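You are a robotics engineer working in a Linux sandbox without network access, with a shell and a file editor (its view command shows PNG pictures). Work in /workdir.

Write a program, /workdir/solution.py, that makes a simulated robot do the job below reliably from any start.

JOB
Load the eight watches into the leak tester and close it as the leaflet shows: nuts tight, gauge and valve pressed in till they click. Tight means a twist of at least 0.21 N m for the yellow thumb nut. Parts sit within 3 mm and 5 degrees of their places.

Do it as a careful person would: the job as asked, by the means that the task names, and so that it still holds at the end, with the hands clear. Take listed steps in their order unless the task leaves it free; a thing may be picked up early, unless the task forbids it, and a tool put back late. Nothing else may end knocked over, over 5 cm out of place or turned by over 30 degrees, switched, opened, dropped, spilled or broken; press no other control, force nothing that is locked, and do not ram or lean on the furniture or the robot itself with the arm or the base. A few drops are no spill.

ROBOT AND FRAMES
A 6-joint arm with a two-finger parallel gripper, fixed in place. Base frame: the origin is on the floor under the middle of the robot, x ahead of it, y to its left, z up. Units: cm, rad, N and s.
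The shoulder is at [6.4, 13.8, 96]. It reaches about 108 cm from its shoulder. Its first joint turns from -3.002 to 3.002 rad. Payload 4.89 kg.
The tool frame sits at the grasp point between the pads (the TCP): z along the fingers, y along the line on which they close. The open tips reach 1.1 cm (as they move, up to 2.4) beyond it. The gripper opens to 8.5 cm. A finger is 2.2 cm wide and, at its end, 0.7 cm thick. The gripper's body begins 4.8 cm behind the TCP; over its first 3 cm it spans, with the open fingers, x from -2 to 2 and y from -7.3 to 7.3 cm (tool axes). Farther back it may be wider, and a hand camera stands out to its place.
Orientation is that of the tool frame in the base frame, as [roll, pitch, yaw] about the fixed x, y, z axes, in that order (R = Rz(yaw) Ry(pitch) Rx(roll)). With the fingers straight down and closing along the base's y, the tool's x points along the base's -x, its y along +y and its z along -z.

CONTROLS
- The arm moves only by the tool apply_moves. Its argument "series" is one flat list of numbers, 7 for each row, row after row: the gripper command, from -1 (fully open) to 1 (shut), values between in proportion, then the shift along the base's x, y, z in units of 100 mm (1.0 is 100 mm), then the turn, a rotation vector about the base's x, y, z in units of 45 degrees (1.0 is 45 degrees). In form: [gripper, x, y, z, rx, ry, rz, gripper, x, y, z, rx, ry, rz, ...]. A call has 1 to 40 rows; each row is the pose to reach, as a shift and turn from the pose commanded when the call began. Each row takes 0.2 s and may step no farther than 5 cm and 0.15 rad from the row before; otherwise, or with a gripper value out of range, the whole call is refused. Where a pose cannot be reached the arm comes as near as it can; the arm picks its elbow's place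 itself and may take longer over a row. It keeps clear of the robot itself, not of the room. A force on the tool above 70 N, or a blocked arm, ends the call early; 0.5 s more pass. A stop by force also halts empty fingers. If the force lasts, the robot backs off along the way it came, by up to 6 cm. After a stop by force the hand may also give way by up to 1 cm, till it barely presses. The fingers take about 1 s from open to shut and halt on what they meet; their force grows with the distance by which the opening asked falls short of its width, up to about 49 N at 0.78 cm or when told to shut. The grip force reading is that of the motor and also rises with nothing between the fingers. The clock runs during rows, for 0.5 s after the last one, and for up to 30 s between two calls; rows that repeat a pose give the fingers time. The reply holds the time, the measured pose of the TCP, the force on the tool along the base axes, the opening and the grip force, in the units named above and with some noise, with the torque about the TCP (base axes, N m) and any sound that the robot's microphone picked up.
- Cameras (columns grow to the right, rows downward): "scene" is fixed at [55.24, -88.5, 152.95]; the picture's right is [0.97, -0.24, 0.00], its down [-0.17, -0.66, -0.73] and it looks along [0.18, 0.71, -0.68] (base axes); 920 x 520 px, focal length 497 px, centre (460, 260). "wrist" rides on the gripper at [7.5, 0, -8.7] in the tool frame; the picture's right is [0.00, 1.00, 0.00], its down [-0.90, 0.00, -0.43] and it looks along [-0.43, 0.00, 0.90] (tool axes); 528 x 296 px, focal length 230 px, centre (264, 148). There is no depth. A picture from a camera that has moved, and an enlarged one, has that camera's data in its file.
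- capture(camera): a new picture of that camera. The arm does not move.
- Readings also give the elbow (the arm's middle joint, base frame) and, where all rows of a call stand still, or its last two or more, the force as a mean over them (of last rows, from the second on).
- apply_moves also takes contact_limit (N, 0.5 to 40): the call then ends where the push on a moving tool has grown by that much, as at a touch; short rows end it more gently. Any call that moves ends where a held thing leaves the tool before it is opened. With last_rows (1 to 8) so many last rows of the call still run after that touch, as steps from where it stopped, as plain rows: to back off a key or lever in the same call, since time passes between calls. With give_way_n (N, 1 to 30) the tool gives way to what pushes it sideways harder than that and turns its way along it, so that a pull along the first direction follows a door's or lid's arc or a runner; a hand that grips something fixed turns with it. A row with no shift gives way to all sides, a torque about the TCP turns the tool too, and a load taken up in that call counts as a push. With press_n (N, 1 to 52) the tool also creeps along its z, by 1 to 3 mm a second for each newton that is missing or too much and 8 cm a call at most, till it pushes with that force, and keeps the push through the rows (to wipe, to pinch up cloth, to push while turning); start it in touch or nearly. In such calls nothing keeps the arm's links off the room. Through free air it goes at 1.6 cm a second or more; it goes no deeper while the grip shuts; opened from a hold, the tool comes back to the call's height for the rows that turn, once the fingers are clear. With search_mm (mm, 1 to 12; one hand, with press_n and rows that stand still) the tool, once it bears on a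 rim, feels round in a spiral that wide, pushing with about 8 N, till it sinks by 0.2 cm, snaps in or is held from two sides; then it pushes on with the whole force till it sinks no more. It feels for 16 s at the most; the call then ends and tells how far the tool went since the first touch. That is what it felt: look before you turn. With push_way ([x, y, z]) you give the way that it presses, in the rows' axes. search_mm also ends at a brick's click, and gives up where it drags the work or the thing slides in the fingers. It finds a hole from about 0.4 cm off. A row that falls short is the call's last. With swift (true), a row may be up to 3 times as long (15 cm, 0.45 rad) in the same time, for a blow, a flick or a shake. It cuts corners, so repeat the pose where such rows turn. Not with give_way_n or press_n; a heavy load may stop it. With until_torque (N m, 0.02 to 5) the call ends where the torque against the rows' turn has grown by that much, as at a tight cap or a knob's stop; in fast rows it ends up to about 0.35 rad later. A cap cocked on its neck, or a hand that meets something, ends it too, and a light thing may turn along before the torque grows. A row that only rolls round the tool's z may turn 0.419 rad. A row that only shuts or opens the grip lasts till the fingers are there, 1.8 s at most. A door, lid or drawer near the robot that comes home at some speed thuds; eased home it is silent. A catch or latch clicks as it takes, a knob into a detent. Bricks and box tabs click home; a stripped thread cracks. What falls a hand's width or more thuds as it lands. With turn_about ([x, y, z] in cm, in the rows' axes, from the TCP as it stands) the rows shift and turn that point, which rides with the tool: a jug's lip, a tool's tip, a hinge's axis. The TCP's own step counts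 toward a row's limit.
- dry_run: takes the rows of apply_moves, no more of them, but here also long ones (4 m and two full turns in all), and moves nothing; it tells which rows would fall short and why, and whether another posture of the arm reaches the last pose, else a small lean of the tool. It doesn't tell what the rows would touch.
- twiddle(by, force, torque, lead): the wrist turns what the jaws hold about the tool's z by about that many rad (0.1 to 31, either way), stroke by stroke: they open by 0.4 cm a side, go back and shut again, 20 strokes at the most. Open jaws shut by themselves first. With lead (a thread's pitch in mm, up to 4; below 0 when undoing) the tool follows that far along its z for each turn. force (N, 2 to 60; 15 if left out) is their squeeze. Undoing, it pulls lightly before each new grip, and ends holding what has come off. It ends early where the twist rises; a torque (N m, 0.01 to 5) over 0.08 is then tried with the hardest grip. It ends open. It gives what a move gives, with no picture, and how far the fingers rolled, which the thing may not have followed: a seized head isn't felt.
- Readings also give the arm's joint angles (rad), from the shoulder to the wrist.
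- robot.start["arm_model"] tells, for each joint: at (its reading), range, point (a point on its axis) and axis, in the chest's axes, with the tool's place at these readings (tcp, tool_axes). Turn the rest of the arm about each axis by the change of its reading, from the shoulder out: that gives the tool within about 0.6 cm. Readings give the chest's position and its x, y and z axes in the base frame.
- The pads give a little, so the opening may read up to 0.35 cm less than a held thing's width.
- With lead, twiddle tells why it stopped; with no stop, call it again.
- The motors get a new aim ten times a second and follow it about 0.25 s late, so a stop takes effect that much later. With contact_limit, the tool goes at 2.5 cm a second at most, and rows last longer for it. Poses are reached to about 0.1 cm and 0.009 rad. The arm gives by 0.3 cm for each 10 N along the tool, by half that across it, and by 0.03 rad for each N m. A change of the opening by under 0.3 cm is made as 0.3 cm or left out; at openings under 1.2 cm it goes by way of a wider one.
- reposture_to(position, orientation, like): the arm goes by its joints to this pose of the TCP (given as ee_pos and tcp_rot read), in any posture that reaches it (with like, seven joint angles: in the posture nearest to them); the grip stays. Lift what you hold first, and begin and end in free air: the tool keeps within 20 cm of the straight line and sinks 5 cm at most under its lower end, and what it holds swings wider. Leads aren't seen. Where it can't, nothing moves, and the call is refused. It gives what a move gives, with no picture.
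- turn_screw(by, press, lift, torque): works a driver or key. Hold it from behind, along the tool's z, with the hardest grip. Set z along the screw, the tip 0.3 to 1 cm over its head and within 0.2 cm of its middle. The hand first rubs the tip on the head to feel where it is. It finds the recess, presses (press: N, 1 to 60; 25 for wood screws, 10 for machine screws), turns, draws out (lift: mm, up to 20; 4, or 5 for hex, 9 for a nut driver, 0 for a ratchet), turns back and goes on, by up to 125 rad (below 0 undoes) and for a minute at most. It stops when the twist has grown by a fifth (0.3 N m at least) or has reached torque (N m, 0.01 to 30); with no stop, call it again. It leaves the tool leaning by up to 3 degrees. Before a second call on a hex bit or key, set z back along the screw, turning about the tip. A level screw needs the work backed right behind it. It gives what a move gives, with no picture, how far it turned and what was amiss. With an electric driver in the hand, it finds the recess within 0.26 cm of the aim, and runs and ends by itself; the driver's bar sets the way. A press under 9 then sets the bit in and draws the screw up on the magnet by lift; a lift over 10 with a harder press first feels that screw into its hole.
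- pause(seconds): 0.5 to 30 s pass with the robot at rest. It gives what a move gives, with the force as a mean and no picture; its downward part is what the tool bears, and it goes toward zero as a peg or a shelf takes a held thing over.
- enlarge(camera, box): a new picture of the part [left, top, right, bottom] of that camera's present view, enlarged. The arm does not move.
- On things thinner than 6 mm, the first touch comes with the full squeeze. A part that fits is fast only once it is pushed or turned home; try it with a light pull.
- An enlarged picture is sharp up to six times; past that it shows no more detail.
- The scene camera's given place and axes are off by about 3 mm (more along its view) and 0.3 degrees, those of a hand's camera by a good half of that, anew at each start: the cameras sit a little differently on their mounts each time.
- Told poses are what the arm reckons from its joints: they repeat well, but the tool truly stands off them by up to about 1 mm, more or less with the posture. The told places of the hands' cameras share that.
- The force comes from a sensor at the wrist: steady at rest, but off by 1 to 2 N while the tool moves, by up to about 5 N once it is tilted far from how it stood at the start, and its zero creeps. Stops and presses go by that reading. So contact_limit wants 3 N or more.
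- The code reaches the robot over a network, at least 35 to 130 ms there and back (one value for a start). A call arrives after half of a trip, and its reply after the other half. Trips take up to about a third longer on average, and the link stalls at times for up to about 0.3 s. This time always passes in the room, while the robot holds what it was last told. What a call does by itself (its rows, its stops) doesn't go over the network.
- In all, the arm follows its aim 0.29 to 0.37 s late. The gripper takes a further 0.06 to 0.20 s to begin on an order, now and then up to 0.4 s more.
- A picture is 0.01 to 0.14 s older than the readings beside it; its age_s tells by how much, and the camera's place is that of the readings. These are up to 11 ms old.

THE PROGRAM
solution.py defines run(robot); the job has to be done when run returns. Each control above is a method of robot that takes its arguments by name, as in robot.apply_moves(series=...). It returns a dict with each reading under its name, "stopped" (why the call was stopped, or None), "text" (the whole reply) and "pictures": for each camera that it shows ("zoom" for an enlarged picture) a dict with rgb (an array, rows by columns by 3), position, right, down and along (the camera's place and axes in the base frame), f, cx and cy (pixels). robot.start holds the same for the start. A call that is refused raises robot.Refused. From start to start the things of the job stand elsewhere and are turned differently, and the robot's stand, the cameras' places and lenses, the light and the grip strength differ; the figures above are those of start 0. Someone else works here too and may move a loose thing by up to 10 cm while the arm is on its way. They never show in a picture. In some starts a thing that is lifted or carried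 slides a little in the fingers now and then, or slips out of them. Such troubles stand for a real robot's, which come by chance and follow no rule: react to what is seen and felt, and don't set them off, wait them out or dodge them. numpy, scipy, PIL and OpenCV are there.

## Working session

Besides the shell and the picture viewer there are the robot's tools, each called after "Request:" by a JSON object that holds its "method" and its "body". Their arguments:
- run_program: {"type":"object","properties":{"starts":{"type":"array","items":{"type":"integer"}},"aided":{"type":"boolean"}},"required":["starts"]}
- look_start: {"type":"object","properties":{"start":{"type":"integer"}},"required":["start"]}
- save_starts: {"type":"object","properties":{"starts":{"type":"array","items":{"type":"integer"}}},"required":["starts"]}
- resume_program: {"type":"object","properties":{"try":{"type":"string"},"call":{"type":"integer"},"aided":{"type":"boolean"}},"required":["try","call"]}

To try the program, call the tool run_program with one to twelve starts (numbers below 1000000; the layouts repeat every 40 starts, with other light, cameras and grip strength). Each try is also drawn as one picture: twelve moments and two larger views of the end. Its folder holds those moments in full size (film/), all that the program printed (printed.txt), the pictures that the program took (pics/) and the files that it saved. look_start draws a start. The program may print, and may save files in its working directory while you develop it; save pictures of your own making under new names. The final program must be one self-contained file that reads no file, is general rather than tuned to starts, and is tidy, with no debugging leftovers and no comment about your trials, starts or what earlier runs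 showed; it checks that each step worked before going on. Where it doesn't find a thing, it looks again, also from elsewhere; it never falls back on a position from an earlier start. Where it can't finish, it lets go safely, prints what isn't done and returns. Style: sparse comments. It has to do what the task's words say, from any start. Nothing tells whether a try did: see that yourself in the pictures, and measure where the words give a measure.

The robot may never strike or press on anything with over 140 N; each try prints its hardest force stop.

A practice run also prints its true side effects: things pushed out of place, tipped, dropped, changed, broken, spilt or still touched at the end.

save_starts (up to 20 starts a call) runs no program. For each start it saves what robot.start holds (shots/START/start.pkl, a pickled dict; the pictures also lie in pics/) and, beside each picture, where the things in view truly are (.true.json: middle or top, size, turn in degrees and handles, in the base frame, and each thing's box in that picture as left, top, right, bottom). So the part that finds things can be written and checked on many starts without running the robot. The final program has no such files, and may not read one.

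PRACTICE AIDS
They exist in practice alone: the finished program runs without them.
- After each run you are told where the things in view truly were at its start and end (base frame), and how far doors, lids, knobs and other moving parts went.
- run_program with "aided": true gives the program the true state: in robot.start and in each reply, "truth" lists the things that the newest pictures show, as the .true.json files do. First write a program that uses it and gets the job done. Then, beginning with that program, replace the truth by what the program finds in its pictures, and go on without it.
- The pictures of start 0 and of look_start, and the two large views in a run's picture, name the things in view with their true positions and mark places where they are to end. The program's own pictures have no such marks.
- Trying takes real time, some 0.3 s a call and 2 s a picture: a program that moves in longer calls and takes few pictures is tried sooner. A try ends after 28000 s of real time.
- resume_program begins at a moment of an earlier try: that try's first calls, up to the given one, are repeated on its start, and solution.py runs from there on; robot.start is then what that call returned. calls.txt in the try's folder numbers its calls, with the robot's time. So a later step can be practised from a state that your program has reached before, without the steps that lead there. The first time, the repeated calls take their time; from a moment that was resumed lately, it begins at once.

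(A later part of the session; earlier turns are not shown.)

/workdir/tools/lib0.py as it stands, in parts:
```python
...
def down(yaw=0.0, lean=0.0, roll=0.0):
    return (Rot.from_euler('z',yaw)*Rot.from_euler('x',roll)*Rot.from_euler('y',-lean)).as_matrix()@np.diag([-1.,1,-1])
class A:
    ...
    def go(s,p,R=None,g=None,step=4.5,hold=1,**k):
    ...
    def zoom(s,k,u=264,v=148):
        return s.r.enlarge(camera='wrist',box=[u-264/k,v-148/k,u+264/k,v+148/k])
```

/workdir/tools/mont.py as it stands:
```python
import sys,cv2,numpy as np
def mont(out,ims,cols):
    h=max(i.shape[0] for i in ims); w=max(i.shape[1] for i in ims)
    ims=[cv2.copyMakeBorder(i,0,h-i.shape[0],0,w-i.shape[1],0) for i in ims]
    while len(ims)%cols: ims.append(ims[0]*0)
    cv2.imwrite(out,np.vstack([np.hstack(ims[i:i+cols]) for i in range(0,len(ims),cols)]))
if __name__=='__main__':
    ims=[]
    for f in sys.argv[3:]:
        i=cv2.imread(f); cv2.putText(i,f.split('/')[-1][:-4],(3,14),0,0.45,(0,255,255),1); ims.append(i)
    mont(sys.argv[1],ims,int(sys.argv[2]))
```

```bash
cd /workdir/tools
cat > m5.py <<'EOF'
from meas import *
S=pickle.load(open('/workdir/runs/007_start1/survey.pkl','rb'))
ims=[]
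for k,c in S.items():
    if k[0] in('front','side') and k[1]!=0.5:
        s=14
        U,Z=np.meshgrid(np.arange(-11,11,1/s),np.arange(-22,4,1/s))
        P=np.stack([0*U,U,Z] if k[0]=='front' else [U,0*U,Z],-1)@c['R'].T+c['p']
        d=(P-c['position'])@np.array([c['right'],c['down'],c['along']]).T
        uv=(d[...,:2]/d[...,2:]*c['f']+[c['cx'],c['cy']]-.5).astype(np.float32)
        im=cv2.remap(c['rgb'],uv[...,0],uv[...,1],cv2.INTER_CUBIC)[...,::-1].copy()
        im=(255*(im/255.)**.6).astype(np.uint8)
        for u in range(-10,11,2):
            for z in range(-22,4,2): cv2.circle(im,((u+11)*s,(z+22)*s),1,(0,0,255) if u==0 or z==0 else (0,255,255),-1)
        ims.append(im)
mont('/workdir/tmp/m.png',ims,4)
mont('/workdir/tmp/m2.png',[S['leaf',i]['rgb'][...,::-1] for i in (0,2)]+[S['w',g]['rgb'][...,::-1] for g in (0,0.6)],2)
EOF
python3 m5.py
```

```text
(no output)
```

View /workdir/tmp/m.png

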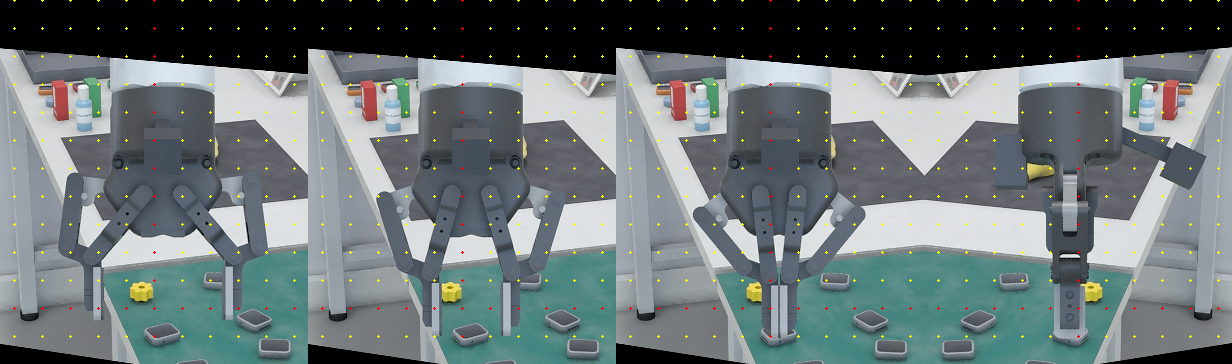

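View /workdir/tmp/m2.png

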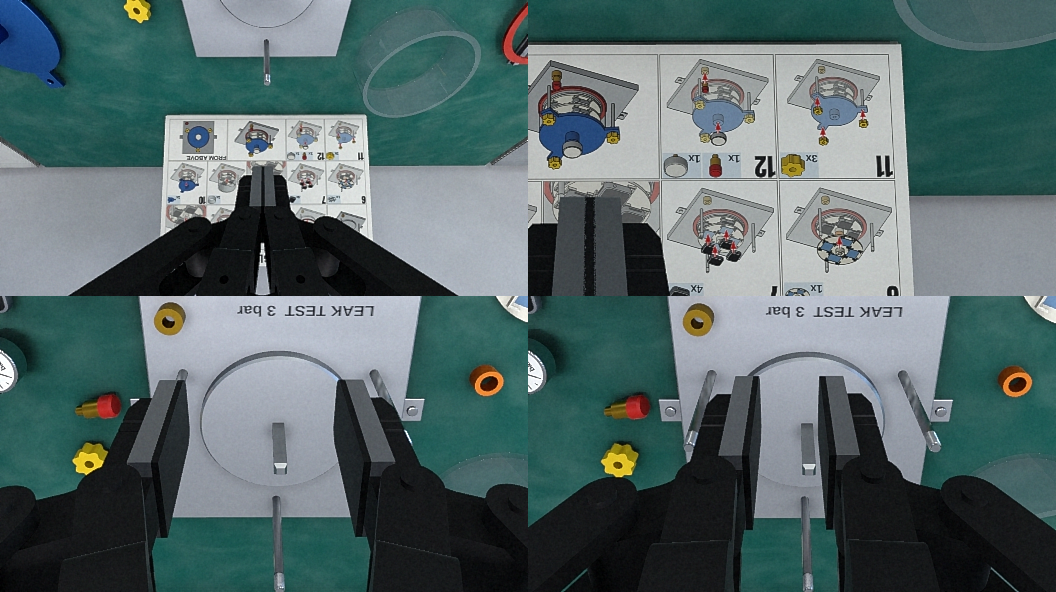

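```bash
cd /workdir
cat tools/lib0.py | sed "s/^        print('go'.*//" > solution.py; cat >> solution.py <<'EOF'
def run(robot):
    a=A(robot); f=open('log.txt','w')
    def L(t,r): print(t,r['time'],r['ee_pos'],r['tcp_rot'],r['force'],r['grip_width'],r['stopped'],file=f); a.last=r
    def rows(d,n,hold=0,g=1,**k):
        d=np.array(d)/10
        return robot.apply_moves(series=[float(x) for i in list(range(1,n+1))+[n]*hold for x in (g,*(d*i/n),0,0,0)],**k)
    L('go',a.go([70,7,95],down(0),g=1,hold=0))
    for i in range(2): L('hold',rows([0,0,0],1))
    L('pause',robot.pause(seconds=1))
    for d in ([0.03,0,0],[0.03,0,0],[0,0.1,0],[0,-0.1,0],[0,10,0],[0,0,0],[0,-10,0],[0,0,0],[-3.5,0,-12],[0,0,0]):
        L(str(d),rows(d,3))
    r=rows([0,0,-5],5,contact_limit=4); L('touch',r); print(r['text'],file=f)
    L('hold',rows([0,0,0],2)); L('up',rows([0,0,0.1],2)); L('up',rows([0,0,1],2))
    r=rows([0,0,-1.5],15,contact_limit=4); L('touch slow',r)
    L('hold',rows([0,0,0],2))
    r=rows([0,0,0],5,press_n=20); L('press',r); print(r['text'],file=f)
    L('hold',rows([0,0,0],2)); L('up',rows([0,0,1],2))
    for g in (0.4,0,-0.5,-1):
        L('open',rows([0,0,0],1,g=g))
        L('touch',rows([0,0,-3],15,g=g,contact_limit=4)); L('up',rows([0,0,1],2,g=g))
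    a.g=-1
    a.go([70,7,100]); a.go([80,10,100],down(0,0.55))
    r=robot.capture(camera='wrist')
    for u,v in ((264,148),(264,190),(264,230),(220,230),(220,190)): a.zoom(6,u,v)
EOF
```

```text
(no output)
```

Request:
{"method": "run_program", "body": {"starts": [2]}}

```text
start 2: the program ran to its end; ended at 54 s after 43 calls; force stops 0; side effects: none; picture: runs/008_start2/film.png
truly, at the start (base frame, cm): red sealing ring middle [76.9, 48.9, 75.5], turned -4.0 degrees; clear pressure barrel middle [81.0, 28.2, 77.5], turned 169.0 degrees; blue pressure lid middle [80.1, -23.0, 75.7], turned -104.0 degrees; carousel disc middle [58.9, 52.2, 74.8], turned 164.0 degrees; orange spacer middle [57.5, 11.2, 74.6], turned -33.0 degrees; sealed grey watch middle [58.1, -10.6, 74.5], turned -132.0 degrees; sealed grey watch middle [55.0, -17.1, 74.5], turned -22.0 degrees; sealed grey watch middle [53.7, -27.9, 74.5], turned -12.0 degrees; sealed grey watch middle [80.6, -39.8, 74.5], turned 136.0 degrees; carousel disc middle [58.6, 28.8, 74.8], turned -140.0 degrees; orange spacer middle [50.1, 9.4, 74.6], turned 110.0 degrees; sealed grey watch middle [61.0, -16.4, 74.5], turned 89.0 degrees; sealed grey watch middle [54.1, -43.5, 74.5], turned -166.0 degrees; sealed grey watch middle [62.5, -23.5, 74.5], turned -89.0 degrees; sealed grey watch middle [61.6, -35.2, 74.5], turned -111.0 degrees; yellow thumb nut middle [49.4, -17.5, 74.9], turned 3.0 degrees
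truly, at the end (base frame, cm): red sealing ring middle [76.9, 48.9, 75.5], turned -4.0 degrees; clear pressure barrel middle [81.0, 28.2, 77.5], turned 169.0 degrees; blue pressure lid middle [80.1, -23.0, 75.7], turned -104.0 degrees; carousel disc middle [58.9, 52.2, 74.8], turned 164.0 degrees; orange spacer middle [57.5, 11.2, 74.6], turned -33.0 degrees; sealed grey watch middle [58.1, -10.6, 74.5], turned -132.0 degrees; sealed grey watch middle [55.0, -17.1, 74.5], turned -22.0 degrees; sealed grey watch middle [53.7, -27.9, 74.5], turned -12.0 degrees; sealed grey watch middle [80.6, -39.8, 74.5], turned 136.0 degrees; carousel disc middle [58.6, 28.8, 74.8], turned -140.0 degrees; orange spacer middle [50.1, 9.4, 74.6], turned 110.0 degrees; sealed grey watch middle [61.0, -16.4, 74.5], turned 89.0 degrees; sealed grey watch middle [54.1, -43.5, 74.5], turned -166.0 degrees; sealed grey watch middle [62.5, -23.5, 74.5], turned -89.0 degrees; sealed grey watch middle [61.6, -35.2, 74.5], turned -111.0 degrees; yellow thumb nut middle [49.4, -17.5, 74.9], turned 3.0 degrees
```

```bash
cd /workdir; d=$(ls -d runs/* | tail -1); grep -v -E "^(chest|elbow|joint|tcp_rot|ee_pos|grip_w|grasp_f|time)" $d/log.txt | cut -c1-330; python3 tools/mont.py tmp/m.png 2 $(ls $d/pics/*.png | tail -6 | head -4)
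```

```text
go 3.5 [69.97, 7.01, 95.0] [3.14, 0.0, 3.14] [0.6, -0.6, 1.2] 0.0 None
hold 4.3 [69.97, 7.01, 94.99] [3.138, 0.001, 3.14] [0.8, -0.6, 1.4] 0.0 None
hold 5.2 [69.97, 7.01, 94.99] [3.138, 0.001, 3.14] [0.7, -0.6, 1.2] 0.0 None
pause 6.8 [69.97, 7.0, 94.99] [3.138, 0.0, 3.14] [0.7, -0.5, 1.3] 0.0 None
[0.03, 0, 0] 8.1 [69.97, 7.0, 94.99] [3.138, 0.0, 3.14] [0.7, -0.6, 1.3] 0.0 None
[0.03, 0, 0] 9.3 [70.08, 7.01, 94.99] [3.138, 0.0, 3.14] [-0.1, -0.7, 2.0] 0.0 None
[0, 0.1, 0] 10.6 [69.98, 7.08, 94.99] [3.138, 0.001, 3.14] [0.0, -1.0, 1.1] 0.0 None
[0, -0.1, 0] 11.9 [70.06, 7.0, 94.98] [3.138, 0.0, 3.14] [0.0, -0.9, 0.9] 0.0 None
[0, 10, 0] 13.2 [70.02, 17.05, 95.0] [3.141, 0.002, 3.14] [0.3, -0.6, 1.0] 0.0 None
[0, 0, 0] 14.5 [70.03, 17.0, 95.0] [3.138, 0.001, 3.14] [0.4, -0.8, 0.9] 0.0 None
[0, -10, 0] 15.8 [70.07, 6.96, 95.03] [3.136, 0.001, 3.14] [0.1, -1.1, 1.2] 0.0 None
[0, 0, 0] 17.1 [70.05, 7.04, 95.03] [3.138, 0.0, 3.14] [0.2, -0.7, 0.9] 0.0 None
[-3.5, 0, -12] 18.3 [66.51, 7.0, 82.97] [3.138, 0.001, 3.14] [0.5, -0.4, 0.6] 0.0 None
[0, 0, 0] 19.6 [66.52, 6.99, 83.01] [3.138, 0.001, 3.14] [0.6, -0.6, 0.8] 0.0 None
touch 22.2 [66.53, 6.98, 79.18] [3.138, 0.0, 3.14] [-0.1, -0.7, 1.5] 0.0 stopped in row 5: the force on the tool changed by as much as was asked; the commanded pose now lies on the row's line, as far along as the tool got
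force: [-0.1, -0.7, 1.5]
moment: [0.09, -0.02, 0.0]
stopped in row 5: the force on the tool changed by as much as was asked; the commanded pose now lies on the row's line, as far along as the tool got
hold 23.2 [66.53, 6.98, 79.18] [3.138, 0.0, 3.14] [0.0, -0.7, 0.9] 0.0 None
up 24.3 [66.53, 7.0, 79.29] [3.138, 0.001, 3.14] [0.1, -0.7, 1.3] 0.0 None
up 25.4 [66.53, 6.97, 80.26] [3.138, 0.001, 3.14] [0.1, -0.2, 0.4] 0.0 None
touch slow 28.8 [66.57, 6.98, 79.18] [3.138, 0.0, 3.14] [0.0, -1.0, 1.5] 0.0 stopped in row 14: the force on the tool changed by as much as was asked; the commanded pose now lies on the row's line, as far along as the tool got
hold 29.9 [66.57, 6.98, 79.18] [3.138, 0.0, 3.14] [-0.3, -1.1, 1.4] 0.0 None
press 31.6 [66.57, 6.98, 79.18] [3.14, 0.001, 3.14] [-5.2, -0.3, 20.0] 0.0 None
force: [-5.2, -0.3, 20.0]
mean force: [-4.42, -0.51, 17.03]
moment: [0.12, 0.13, 0.0]
hold 32.6 [66.57, 6.98, 79.18] [3.14, 0.001, 3.14] [-5.3, -0.5, 20.0] 0.0 None
up 33.7 [66.55, 6.97, 79.38] [3.138, 0.0, 3.14] [0.6, -1.2, 0.8] 0.0 None
open 35.0 [66.55, 6.97, 79.38] [3.138, 0.0, 3.14] [0.5, -1.3, 0.8] 2.6 None
touch 36.3 [66.57, 6.96, 79.18] [3.14, 0.0, 3.14] [0.2, 0.0, 0.9] 2.6 stopped in row 3: the force on the tool changed by as much as was asked; the commanded pose now lies on the row's line, as far along as the tool got
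up 37.4 [66.56, 6.97, 80.18] [3.138, 0.001, 3.14] [0.1, -0.6, 0.8] 2.6 None
open 38.7 [66.57, 6.97, 80.19] [3.138, 0.001, 3.14] [-0.1, -0.5, 0.5] 4.28 None
touch 40.9 [66.57, 6.96, 79.01] [3.14, 0.0, 3.14] [0.0, -0.2, 2.1] 4.28 stopped in row 8: the force on the tool changed by as much as was asked; the commanded pose now lies on the row's line, as far along as the tool got
up 42.0 [66.56, 6.96, 80.03] [3.138, 0.001, 3.14] [0.4, 0.4, -0.1] 4.28 None
open 43.5 [66.57, 6.95, 80.02] [3.138, 0.001, 3.14] [0.6, 0.5, 0.0] 6.39 None
touch 45.8 [66.58, 6.97, 78.59] [3.14, 0.001, 3.14] [0.7, -0.8, 1.7] 6.39 stopped in row 9: the force on the tool changed by as much as was asked; the commanded pose now lies on the row's line, as far along as the tool got
up 46.9 [66.55, 6.96, 79.61] [3.138, 0.001, 3.14] [0.6, -0.9, 0.4] 6.39 None
open 48.2 [66.55, 6.77, 79.45] [3.138, 0.0, 3.14] [0.3, -8.7, -2.6] 8.4 None
touch 49.5 [66.56, 6.74, 79.4] [3.131, 0.002, 3.14] [0.1, -5.5, 1.1] 8.43 stopped in row 3: the force on the tool changed by as much as was asked; the commanded pose now lies on the row's line, as far along as the tool got
up 50.5 [66.54, 6.75, 80.18] [3.142, 0.0, 3.14] [0.2, -8.5, -4.4] 8.36 None
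```

View /workdir/tmp/m.png

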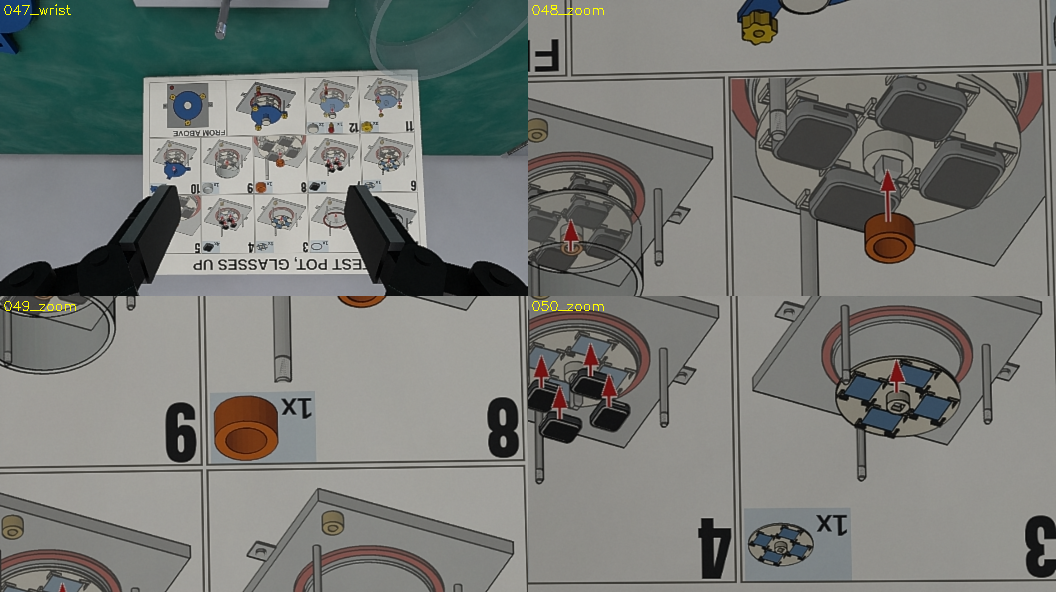

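```bash
cd /workdir
python3 - <<'EOF'
import cv2,numpy as np,pickle
a=cv2.imread('runs/008_start2/pics/048_zoom.png')[75:275,220:500][::-1,::-1]
a=cv2.resize(a,None,fx=3,fy=3,interpolation=cv2.INTER_CUBIC); a=np.clip(a*1.6,0,255).astype(np.uint8)
S=pickle.load(open('runs/006_start2/survey.pkl','rb'))
b=S['valve',3]['rgb'][200:296,0:160,::-1]; b=cv2.resize(b,None,fx=3,fy=3,interpolation=cv2.INTER_CUBIC)
c=S['watch',0]['rgb'][200:296,200:360,::-1]; c=cv2.resize(c,None,fx=3,fy=3,interpolation=cv2.INTER_CUBIC)
r=np.vstack([b,c,np.zeros((24,480,3),np.uint8)])
cv2.imwrite('tmp/m.png',np.hstack([a,r]))
EOF
```

```text
(no output)
```

View /workdir/tmp/m.png

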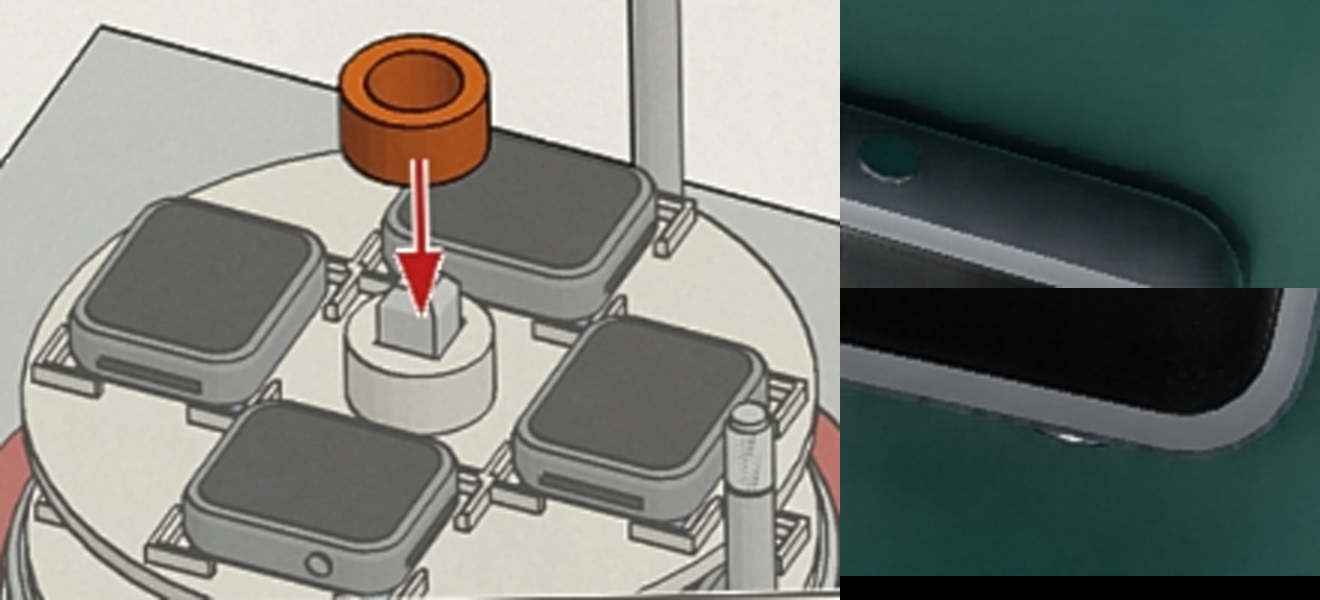

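```bash
cd /workdir; mkdir -p src
cat > build.py <<'EOF'
import sys,glob,re
final='final' in sys.argv
extra=[a for a in sys.argv[1:] if a.endswith('.py')]
parts=[open(f).read().strip('\n') for f in sorted(glob.glob('/workdir/src/[0-8]*.py'))]
if not final: parts.append(open('/workdir/src/9_debug.py').read().strip('\n'))
parts+=[open(f).read() for f in extra]
text='\n\n\n'.join(parts)+'\n'
if final: text=''.join(l for l in text.splitlines(True) if '#DBG' not in l)
open('/workdir/tmp/lib.py' if 'lib' in sys.argv else '/workdir/solution.py','w').write(text)
compile(text,'solution.py','exec')
EOF
cat > src/0_head.py <<'EOF'
"""Loads eight watches into the leak tester and closes it. Units: cm, rad, N."""
import cv2
import numpy as np
from scipy.spatial.transform import Rotation

PI = np.pi
UP = np.array([0.0, 0.0, 1.0])
BENCH = 74.0


class Trouble(Exception):
    """A step that cannot be finished."""


def unit(v):
    v = np.asarray(v, float)
    return v / (np.linalg.norm(v, axis=-1, keepdims=True) + 1e-12)


def wrap(angle, period=2 * PI):
    return (angle + period / 2) % period - period / 2


def heading(angle):
    return np.stack([np.cos(angle), np.sin(angle), 0 * angle], -1)


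def bearing(v):
    return np.arctan2(v[1], v[0])


def turned(rotvec):
    return Rotation.from_rotvec(rotvec).as_matrix()


def rotvec(R):
    return Rotation.from_matrix(R).as_rotvec()


def frame(p=(0, 0, 0), R=None, yaw=0.0):
    T = np.eye(4)
    T[:3, :3] = turned(UP * yaw) if R is None else R
    T[:3, 3] = p
    return T


def inverse(T):
    return frame(-T[:3, :3].T @ T[:3, 3], T[:3, :3].T)


def carry(T, points):
    return np.asarray(points, float) @ T[:3, :3].T + T[:3, 3]


def shifted(T, step):
    return frame(T[:3, 3] + step, T[:3, :3])


def yaw_of(T):
    return bearing(T[:3, 0])


def tilt_of(T):
    return np.arccos(np.clip(T[2, 2], -1, 1))


def apart(A, B):
    return np.linalg.norm(A[:2, 3] - B[:2, 3])


def pointing(yaw, lean=0.0):
    """Fingers down and leaning toward yaw, with the camera behind them."""
    return turned(UP * yaw) @ turned([0, -lean, 0]) @ np.diag([-1.0, 1.0, -1.0])
EOF
cat > src/1_shapes.py <<'EOF'
class Shape:
    """A part's edges, round sides, solid cores and colours, with z up from its foot."""

    def __init__(self, radius, height, period=None):
        self.radius, self.height, self.period = radius, height, period
        self.edges = np.zeros((0, 4, 3))
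        self.rods, self.cores, self.paint = [], [], []

    def add(self, P, T, face, other):
        rows = np.stack(np.broadcast_arrays(P, unit(T), unit(face), unit(other)), 1)
        self.edges = np.concatenate([self.edges, rows])

    def outline(self, P, T, kind):
        """Adds a counter-clockwise, level curve; kind tells which faces meet in it."""
        out = np.cross(T, UP)
        faces = {"top": (UP, out), "hole": (UP, -out), "mark": (UP, UP), "bottom": (-UP, out),
                 "foot": (out, out), "inner": (-out, -out)}[kind]
        self.add(P, T, *faces)

    def circle(self, r, z, kind, at=(0, 0), n=32):
        a = (np.arange(n) + 0.5) * 2 * PI / n
        self.outline(heading(a) * r + [at[0], at[1], z], heading(a + PI / 2), kind)

    def line(self, a, b, kind, n, yaw=0.0):
        a, b = carry(frame(yaw=yaw), [a, b])
        self.outline(a + np.outer((np.arange(n) + 0.5) / n, b - a), np.tile(b - a, (n, 1)), kind)

    def box(self, hx, hy, z, kind, n, x=0.0, corner=0.0, rounded=False, yaw=0.0):
        for k, (sx, sy) in enumerate(((1, 1), (-1, 1), (-1, -1), (1, -1))):
            mid = np.array([x + sx * (hx - corner), sy * (hy - corner), z])
            out = heading(k * PI / 2)
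            span = 2 * ((hy, hx)[k % 2] - corner) * heading((k + 1) * PI / 2)
            self.line(mid + corner * out - span, mid + corner * out, kind, n, yaw)
            if rounded:
                a = (k + np.array([0.2, 0.5, 0.8])) * PI / 2
                self.outline(mid + corner * heading(a), heading(a + PI / 2), kind)

    def rod(self, r, z0, z1, at=(0, 0), n=6):
        self.cores.append((at[0], at[1], r, z0, z1))
        if n:
            self.rods.append((np.array([at[0], at[1], 0.0]), r, z0 + (z1 - z0) * np.linspace(0.1, 0.9, n)))

    def colour(self, name, r, z, n=12, start=0.0):
        self.paint.append((name, heading(start + np.arange(n) * 2 * PI / n) * r + UP * z))

    def facing(self, eye):
        """Points and tangents of the edges that face an eye in the part's frame."""
        P, T, face, other = self.edges.transpose(1, 0, 2)
        sight = unit(eye - P)
        seen = np.maximum((sight * face).sum(1), (sight * other).sum(1)) > 0.12
        points, tangents = [P[seen]], [T[seen]]
        for centre, r, heights in self.rods:
            away = np.linalg.norm((eye - centre)[:2])
            if away > max(1.5 * r, 0.2 * abs(eye[2] - heights[0])):
                for side in (1, -1):
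                    rim = centre + r * heading(bearing(eye - centre) + side * np.arccos(r / away))
                    points.append(rim + np.outer(heights, UP))
                    tangents.append(np.tile(UP, (len(heights), 1)))
        return np.concatenate(points), np.concatenate(tangents)

    def hides(self, points, eye, grow):
        """Which points (in the part's frame) lie behind its cores."""
        if not self.cores:
            return np.zeros(len(points), bool)
        x, y, r, z0, z1 = np.array(self.cores).T
        d = eye - points
        ox, oy, oz = points[:, :1] - x, points[:, 1:2] - y, points[:, 2:]
        a = d[:, :1] ** 2 + d[:, 1:2] ** 2 + 1e-9
        b = ox * d[:, :1] + oy * d[:, 1:2]
        root = np.sqrt(np.maximum(b * b - a * (ox * ox + oy * oy - (r + grow) ** 2), 0))
        ta, tb = (z0 - grow - oz) / (d[:, 2:] + 1e-9), (z1 + grow - oz) / (d[:, 2:] + 1e-9)
        enter = np.maximum(np.maximum((-b - root) / a, np.minimum(ta, tb)), 0)
        leave = np.minimum(np.minimum((root - b) / a, np.maximum(ta, tb)), 1)
        return (leave > enter + 1e-6).any(1)


STUDS = heading(np.arange(3) * 2 * PI / 3) * 9.2
PORT = np.array([-9.8, -8.5, 3.0])
PLATE_TOP, BOSS_TOP, POST_TOP, STUD_TOP = 1.6, 2.8, 8.3, 11.3
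POCKET, DISC_PLATE = 3.9, 0.4


def base_shape():
    s = Shape(16.0, STUD_TOP, 2 * PI)
    s.box(11.66, 10.9, 1.56, "top", 20, corner=0.5)
    s.circle(6.51, BOSS_TOP, "top", n=64)
    s.circle(6.69, PLATE_TOP, "foot", n=64)
    s.rod(6.5, PLATE_TOP, BOSS_TOP, n=0)
    for stud in STUDS:
        s.rod(0.395, PLATE_TOP, 10.0, stud, n=10)
        s.rod(0.38, 10.0, STUD_TOP - 0.1, stud, n=0)
        s.circle(0.31, STUD_TOP, "mark", stud, n=8)
    s.circle(1.1, PORT[2], "top", PORT, n=20)
    s.circle(0.49, PORT[2], "hole", PORT, n=12)
    s.circle(1.1, PLATE_TOP, "foot", PORT, n=20)
    s.rod(1.1, PLATE_TOP, PORT[2], PORT, n=2)
    s.box(0.3, 0.3, POST_TOP, "mark", 2)
    s.box(0.49, 0.49, BOSS_TOP, "foot", 2)
    s.rod(0.49, BOSS_TOP, 8.0, n=0)
    s.paint.append(("gold", PORT + 0.8 * heading(np.arange(8) * PI / 4)))
    return s


def tube_shape(outer, inner, height, colour, n):
    s = Shape(outer, height)
    s.circle(outer, height, "top", n=n)
    s.circle(inner, height, "hole", n=n)
    if colour:
        s.circle(outer, 0, "foot", n=n)
        s.colour(colour, (outer + inner) / 2, height, n=n // 2)
    return s


def ring_shape():
    s = tube_shape(7.75, 6.81, 0.5, "red", 72)
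    s.circle(6.81, 0, "inner", n=72)
    for a in np.arange(48) * PI / 24:
        s.rod(0.45, 0, 0.5, heading(a) * 7.28, n=0)
    return s


def barrel_shape():
    s = tube_shape(7.45, 6.84, 7.0, None, 90)
    s.circle(7.45, 0, "foot", n=40)
    s.rod(7.45, 0, 7.0, n=8)
    s.cores = []
    return s


def spacer_shape():
    s = tube_shape(1.2, 0.77, 1.2, "orange", 32)
    s.rod(1.2, 0, 1.2, n=4)
    return s


def disc_shape():
    s = Shape(6.4, 1.6, PI / 2)
    s.circle(6.4, 0.38, "top", n=64)
    s.circle(1.2, 1.58, "top", n=20)
    s.box(0.55, 0.55, 1.58, "hole", 4)
    s.rod(6.4, 0, 0.38, n=0)
    s.rod(1.2, 0.38, 1.58, n=2)
    for k in range(4):
        s.box(1.45, 1.75, 0.38, "mark", 6, x=POCKET, corner=0.5, yaw=k * PI / 2)
    s.colour("white", 5.0, 0.38, n=4, start=PI / 4)
    return s


def watch_shape():
    s = Shape(2.3, 1.1, PI)
    s.box(1.39, 1.69, 1.06, "mark", 10, corner=0.53, rounded=True)
    s.box(1.575, 1.875, 1.01, "top", 10, corner=0.66, rounded=True)
    for at in ((0.8, 1.1), (-0.8, 1.1), (0.8, -1.1), (-0.8, -1.1), (0.8, 0), (-0.8, 0), (0, 1.1), (0, -1.1)):
        s.rod(0.78, 0, 1.0, at, n=0)
    s.colour("grey", 0.9, 1.06)
    return s


def lid_shape():
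    s = Shape(10.7, 3.5, 2 * PI / 3)
    a = (np.arange(72) + 0.5) * PI / 36
    a = a[abs(wrap(a, 2 * PI / 3)) > 0.2]
    s.outline(heading(a) * 7.45 + UP * 1.27, heading(a + PI / 2), "top")
    s.circle(1.5, 3.48, "top", n=24)
    s.circle(0.49, 3.48, "hole", n=12)
    s.rod(7.45, 0.3, 1.27, n=0)
    s.rod(1.5, 1.27, 3.48, n=4)
    for stud in STUDS:
        corners = [(7.6, -1.29, 1.26), (10.59, -1.29, 1.26), (10.59, 1.29, 1.26), (7.6, 1.29, 1.26)]
        for k in range(3):
            s.line(corners[k], corners[k + 1], "top", 7, yaw=bearing(stud))
        s.circle(0.49, 1.26, "hole", stud, n=14)
        s.rod(1.29, 0.3, 1.26, stud, n=0)
    s.colour("blue", 5.0, 1.27)
    s.colour("blue", 8.1, 1.27, n=3)
    return s


def nut_shape():
    s = Shape(1.52, 1.88, 2 * PI / 7)
    a = np.arange(70) * 2 * PI / 70
    P = heading(a) * (1.356 + 0.16 * np.cos(7 * a))[:, None]
    T = np.roll(P, -1, 0) - np.roll(P, 1, 0)
    s.outline(P + UP * 1.87, T, "top")
    s.outline(P[::2] + UP * 0.55, T[::2], "foot")
    s.circle(0.43, 1.87, "hole", n=20)
    s.rod(1.25, 0.55, 1.87, n=0)
    s.colour("gold", 0.85, 1.87)
    return s


def valve_shape():
    s = Shape(1.0, 3.8)
    s.rod(0.45, 0.1, 1.0, n=6)
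    s.rod(0.8, 1.0, 2.6, n=10)
    s.rod(1.0, 2.6, 3.6, n=8)
    s.circle(0.42, 0.05, "bottom", n=14)
    s.circle(0.8, 1.0, "bottom", n=24)
    s.circle(1.0, 2.6, "bottom", n=28)
    s.circle(1.0, 3.6, "top", n=28)
    s.circle(0.8, 3.8, "mark", n=20)
    s.colour("red", 1.02, 3.1)
    s.colour("red", 0.4, 3.82, n=4)
    s.colour("gold", 0.82, 1.8)
    return s


def gauge_shape():
    s = Shape(2.2, 3.65)
    s.rod(0.45, 0.1, 1.0, n=6)
    s.rod(0.8, 1.0, 2.0, n=0)
    s.rod(2.19, 2.0, 3.55, n=6)
    s.circle(0.42, 0.05, "bottom", n=12)
    s.circle(2.19, 2.02, "bottom", n=40)
    s.circle(2.19, 3.55, "top", n=40)
    s.circle(1.95, 3.63, "mark", n=48)
    s.circle(0.19, 3.64, "mark", n=8)
    s.colour("white", 1.1, 3.63)
    return s


def block_shape():
    s = Shape(5.4, 1.8, 2 * PI)
    s.box(1.97, 4.97, 1.78, "top", 14)
    for y in (-3.2, 2.7):
        s.circle(0.54, 1.78, "hole", (0, y), n=14)
    for y in (-3.0, -1.0, 1.0, 3.0):
        s.rod(1.95, 0, 1.78, (0, y), n=0)
    return s


SHAPES = {"base": base_shape(), "ring": ring_shape(), "disc": disc_shape(), "watch": watch_shape(),
          "spacer": spacer_shape(), "barrel": barrel_shape(), "lid": lid_shape(), "nut": nut_shape(),
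          "valve": valve_shape(), "gauge": gauge_shape(), "block": block_shape()}


def tip_reach(width):
    """How far the fingertips stand beyond the TCP."""
    return np.sqrt(32.5 - (width / 2 - 0.6) ** 2) - 3.27


def hand_boxes(width):
    """The hand as boxes (low corner, high corner) in the tool frame."""
    w, tip = width / 2, tip_reach(width)
    wide = 6.3 + 0.12 * width
    finger = [((-1.1, w, tip - 3.8), (1.1, w + 0.72, tip)),
              ((-0.8, w + 0.7, tip - 3.8), (0.8, w + 1.4, tip - 0.55)),
              ((-1.45, max(w - 0.5, 0), tip - 6.3), (1.45, w + 3.0, tip - 3.8)),
              ((-1.9, 0.5, -9.8), (1.9, wide, tip - 6.3))]
    other = [((lo[0], -hi[1], lo[2]), (hi[0], -lo[1], hi[2])) for lo, hi in finger]
    body = [((-2.0, -2.0, -9.8), (2.0, 2.0, -4.8)), ((-3.8, -3.8, -20.0), (3.8, 3.8, -9.8)),
            ((5.7, -1.4, -12.0), (9.4, 1.4, -8.2)), ((-5.8, -5.8, -30.0), (5.8, 5.8, -19.0))]
    return np.array(finger + other + body)
EOF
cat > src/3_arm.py <<'EOF'
class Arm:
    """Straight moves of the tool, with the commanded pose kept track of."""

    def __init__(self, robot):
        self.robot, self.state = robot, robot.start
        model = robot.start["arm_model"]
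        point, side = np.array(model["point"]), np.array(model["axis"][1])

        def length(a, b):
            return np.linalg.norm(np.cross(point[b] - point[a], side))

        self.hip = point[0] + robot.start["chest position"]
        self.offset = (point[5] - point[0]) @ side
        self.span, self.wrist = length(1, 3) + length(3, 4), length(4, 6) * np.sqrt(0.5)
        self.tool = np.linalg.norm(np.array(model["tcp"]) - point[6]) + self.wrist
        self.roll_limit = model["range"][6][1] - 0.06
        self.aim, self.grip = self.pose, -1.0

    @property
    def pose(self):
        return frame(self.state["ee_pos"], Rotation.from_euler("xyz", self.state["tcp_rot"]).as_matrix())

    @property
    def width(self):
        return self.state["grip_width"]

    def solve(self, p, z):
        """Spare reach, and the tool's x axis at zero roll, for a TCP and finger direction."""
        centre = p - self.tool * z - self.hip
        swing = bearing(centre) - np.arcsin(min(1.0, self.offset / np.linalg.norm(centre[:2])))
        link = unit(np.cross(z, heading(swing + PI / 2)))
        joint = centre - self.wrist * link
        reach = np.hypot(joint @ heading(swing), joint[2])
        return min(self.span - reach, reach - 18.0), -link

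    def roll(self, T):
        zero = self.solve(T[:3, 3], T[:3, 2])[1]
        return np.arctan2(np.cross(zero, T[:3, 0]) @ T[:3, 2], zero @ T[:3, 0])

    def spare(self, T):
        return self.solve(T[:3, 3], T[:3, 2])[0]

    def reaches(self, T, margin=0.5):
        return self.spare(T) > margin and abs(self.roll(T)) < self.roll_limit

    def between(self, A, B, t):
        p = A[:3, 3] + t * (B[:3, 3] - A[:3, 3])
        turn, roll = rotvec(B[:3, :3] @ A[:3, :3].T), self.roll(B) - self.roll(A)
        if np.linalg.norm(turn) < 0.5 and abs(roll) < 2.0:
            return frame(p, turned(t * turn) @ A[:3, :3])
        z = unit(A[:3, 2] + t * (B[:3, 2] - A[:3, 2]))
        x = turned(z * (self.roll(A) + t * roll)) @ self.solve(p, z)[1]
        return frame(p, np.column_stack([x, np.cross(z, x), z]))

    def steps(self, A, B, pace):
        turn = max(np.linalg.norm(rotvec(B[:3, :3] @ A[:3, :3].T)), abs(self.roll(B) - self.roll(A)))
        n = int(np.ceil(max(np.linalg.norm(B[:3, 3] - A[:3, 3]) / pace, turn / 0.12, 1)))
        while True:
            poses = [self.between(A, B, (k + 1) / n) for k in range(n)]
            if all(np.linalg.norm(rotvec(b[:3, :3] @ a[:3, :3].T)) < 0.135 for a, b in zip([A] + poses, poses)):
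                return poses
            n += 1 + n // 6

    def send(self, poses, **options):
        start, rows = self.aim, []
        for T in poses:
            turn = rotvec(T[:3, :3] @ start[:3, :3].T)
            rows += [self.grip, *(T[:3, 3] - start[:3, 3]) / 10, *turn / (PI / 4)]
        self.state = self.robot.apply_moves(series=[float(v) for v in rows], **options)
        self.aim = poses[-1]
        log("  move", len(poses), options, np.round(self.aim[:3, 3], 2), self.state["ee_pos"], self.state["force"], self.width, self.state["stopped"] and self.state["stopped"][:70], extra(self.state))  #DBG
        return self.state["stopped"]

    def move(self, *goals, pace=4.5, rest=1, **options):
        """Goes through the goals; returns why the arm stopped early, or None."""
        poses = []
        for goal in goals:
            poses += self.steps(poses[-1] if poses else self.aim, goal, pace)
        poses += poses[-1:] * rest
        while poses:
            n, start = 1, self.aim
            while n < min(len(poses), 40) and np.linalg.norm(rotvec(poses[n][:3, :3] @ start[:3, :3].T)) < 2.0:
                n += 1
            stopped = self.send(poses[:n], **options)
            if stopped:
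                self.aim = self.nearest([start] + poses[:n])
                return stopped
            poses = poses[n:]
        return None

    def nearest(self, poses):
        """The point of a path that the tool got to."""
        here, best = self.pose, []
        for A, B in zip(poses, poses[1:]):
            way = B[:3, 3] - A[:3, 3]
            t = np.clip((here[:3, 3] - A[:3, 3]) @ way / (way @ way + 1e-9), 0, 1)
            best.append(self.between(A, B, t))
        T = min(best, key=lambda T: np.linalg.norm(T - here))
        return T if np.linalg.norm(T - here) < 0.3 else here

    def resync(self):
        """In free air the tool stands where it is commanded."""
        here = self.pose
        off = np.linalg.norm(here[:3, 3] - self.aim[:3, 3])
        turn = np.linalg.norm(rotvec(here[:3, :3] @ self.aim[:3, :3].T))
        self.aim = self.between(self.aim, here, 1.0 if off > 0.14 or turn > 0.014 else 0.3)

    def set_grip(self, width):
        self.grip = float(np.clip(1 - (width - 0.05) / 4.23, -1, 1))

    def open(self, width):
        self.set_grip(width)
        self.send([self.aim] * 3)
EOF
cat > src/9_debug.py <<'EOF'
import pickle, time
LOG = []


def log(*a):
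    if not LOG:
        LOG.append(open("log.txt", "w"))
    print(*a, file=LOG[0], flush=True)


def extra(state):
    known = ("time", "ee_pos", "tcp_rot", "force", "mean force", "moment", "grip_width", "grasp_force", "joint", "elbow", "chest", "stopped")
    return " | ".join(l[:200] for l in state["text"].split("\n") if not l.startswith(known))


def show(T):
    return "[%.2f %.2f %.2f y%.1f t%.1f]" % (*T[:3, 3], np.degrees(yaw_of(T)), np.degrees(tilt_of(T)))
EOF
cat > tmp/collect.py <<'EOF'
def run(robot):
    arm = Arm(robot); out = {'scene': robot.start['pictures']['scene']}
    sc = out['scene']
    X, Y = np.meshgrid(np.arange(20, 130.), np.arange(-110, 110.), indexing='ij')
    d = (np.stack([X, Y, 0 * X + 74], -1) - sc['position']) @ np.array([sc['right'], sc['down'], sc['along']]).T
    uv = (d[..., :2] / d[..., 2:] * sc['f'] + [sc['cx'], sc['cy']]).astype(np.float32)
    hsv = cv2.cvtColor(cv2.remap(sc['rgb'], uv[..., 0], uv[..., 1], cv2.INTER_LINEAR), cv2.COLOR_RGB2HSV)
    m = (hsv[..., 0] > 65) & (hsv[..., 0] < 98) & (hsv[..., 1] > 70)
    c = np.array([np.median(X[m]), np.median(Y[m]), 74]); az = bearing(c[:2] - [6, 0]); log(c, az)
    def look(name, P, dist, yaw, lean, k):
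        R = pointing(yaw, lean)
        ray = unit([-0.43 - 0.9 * (100 - 148) / 230, 0, 0.9 - 0.43 * (100 - 148) / 230])
        T = frame(P - R @ (ray * dist + [7.5, 0, -8.7]), R)
        log(name, arm.spare(T), arm.roll(T))
        arm.move(T); log(arm.state['joint angles'], arm.roll(arm.pose), arm.spare(arm.pose))
        p = robot.capture(camera='wrist')['pictures']['wrist'] if k == 1 else robot.enlarge(camera='wrist', box=[264 - 264 / k, 100 - 148 / k, 264 + 264 / k, 100 + 148 / k])['pictures']['zoom']
        out[name] = dict(p, tool=arm.pose, width=arm.width)
    look('over', c - heading(az) * 12, 52, az, 0.1, 1)
    ax = heading(0. if abs(az) < .45 else az)
    for i, (u, v) in enumerate(((-21, 40), (2, 40), (2, -5), (-21, -5), (-21, -45), (2, -45))):
        P = c + ax * u + np.cross(UP, ax) * v
        look(f't{i}', P, 48, bearing(ax), 0.05 if u < 0 else 0.2, 2)
    pickle.dump(out, open('survey.pkl', 'wb'))
EOF
python3 build.py tmp/collect.py
```

```text
(no output)
```

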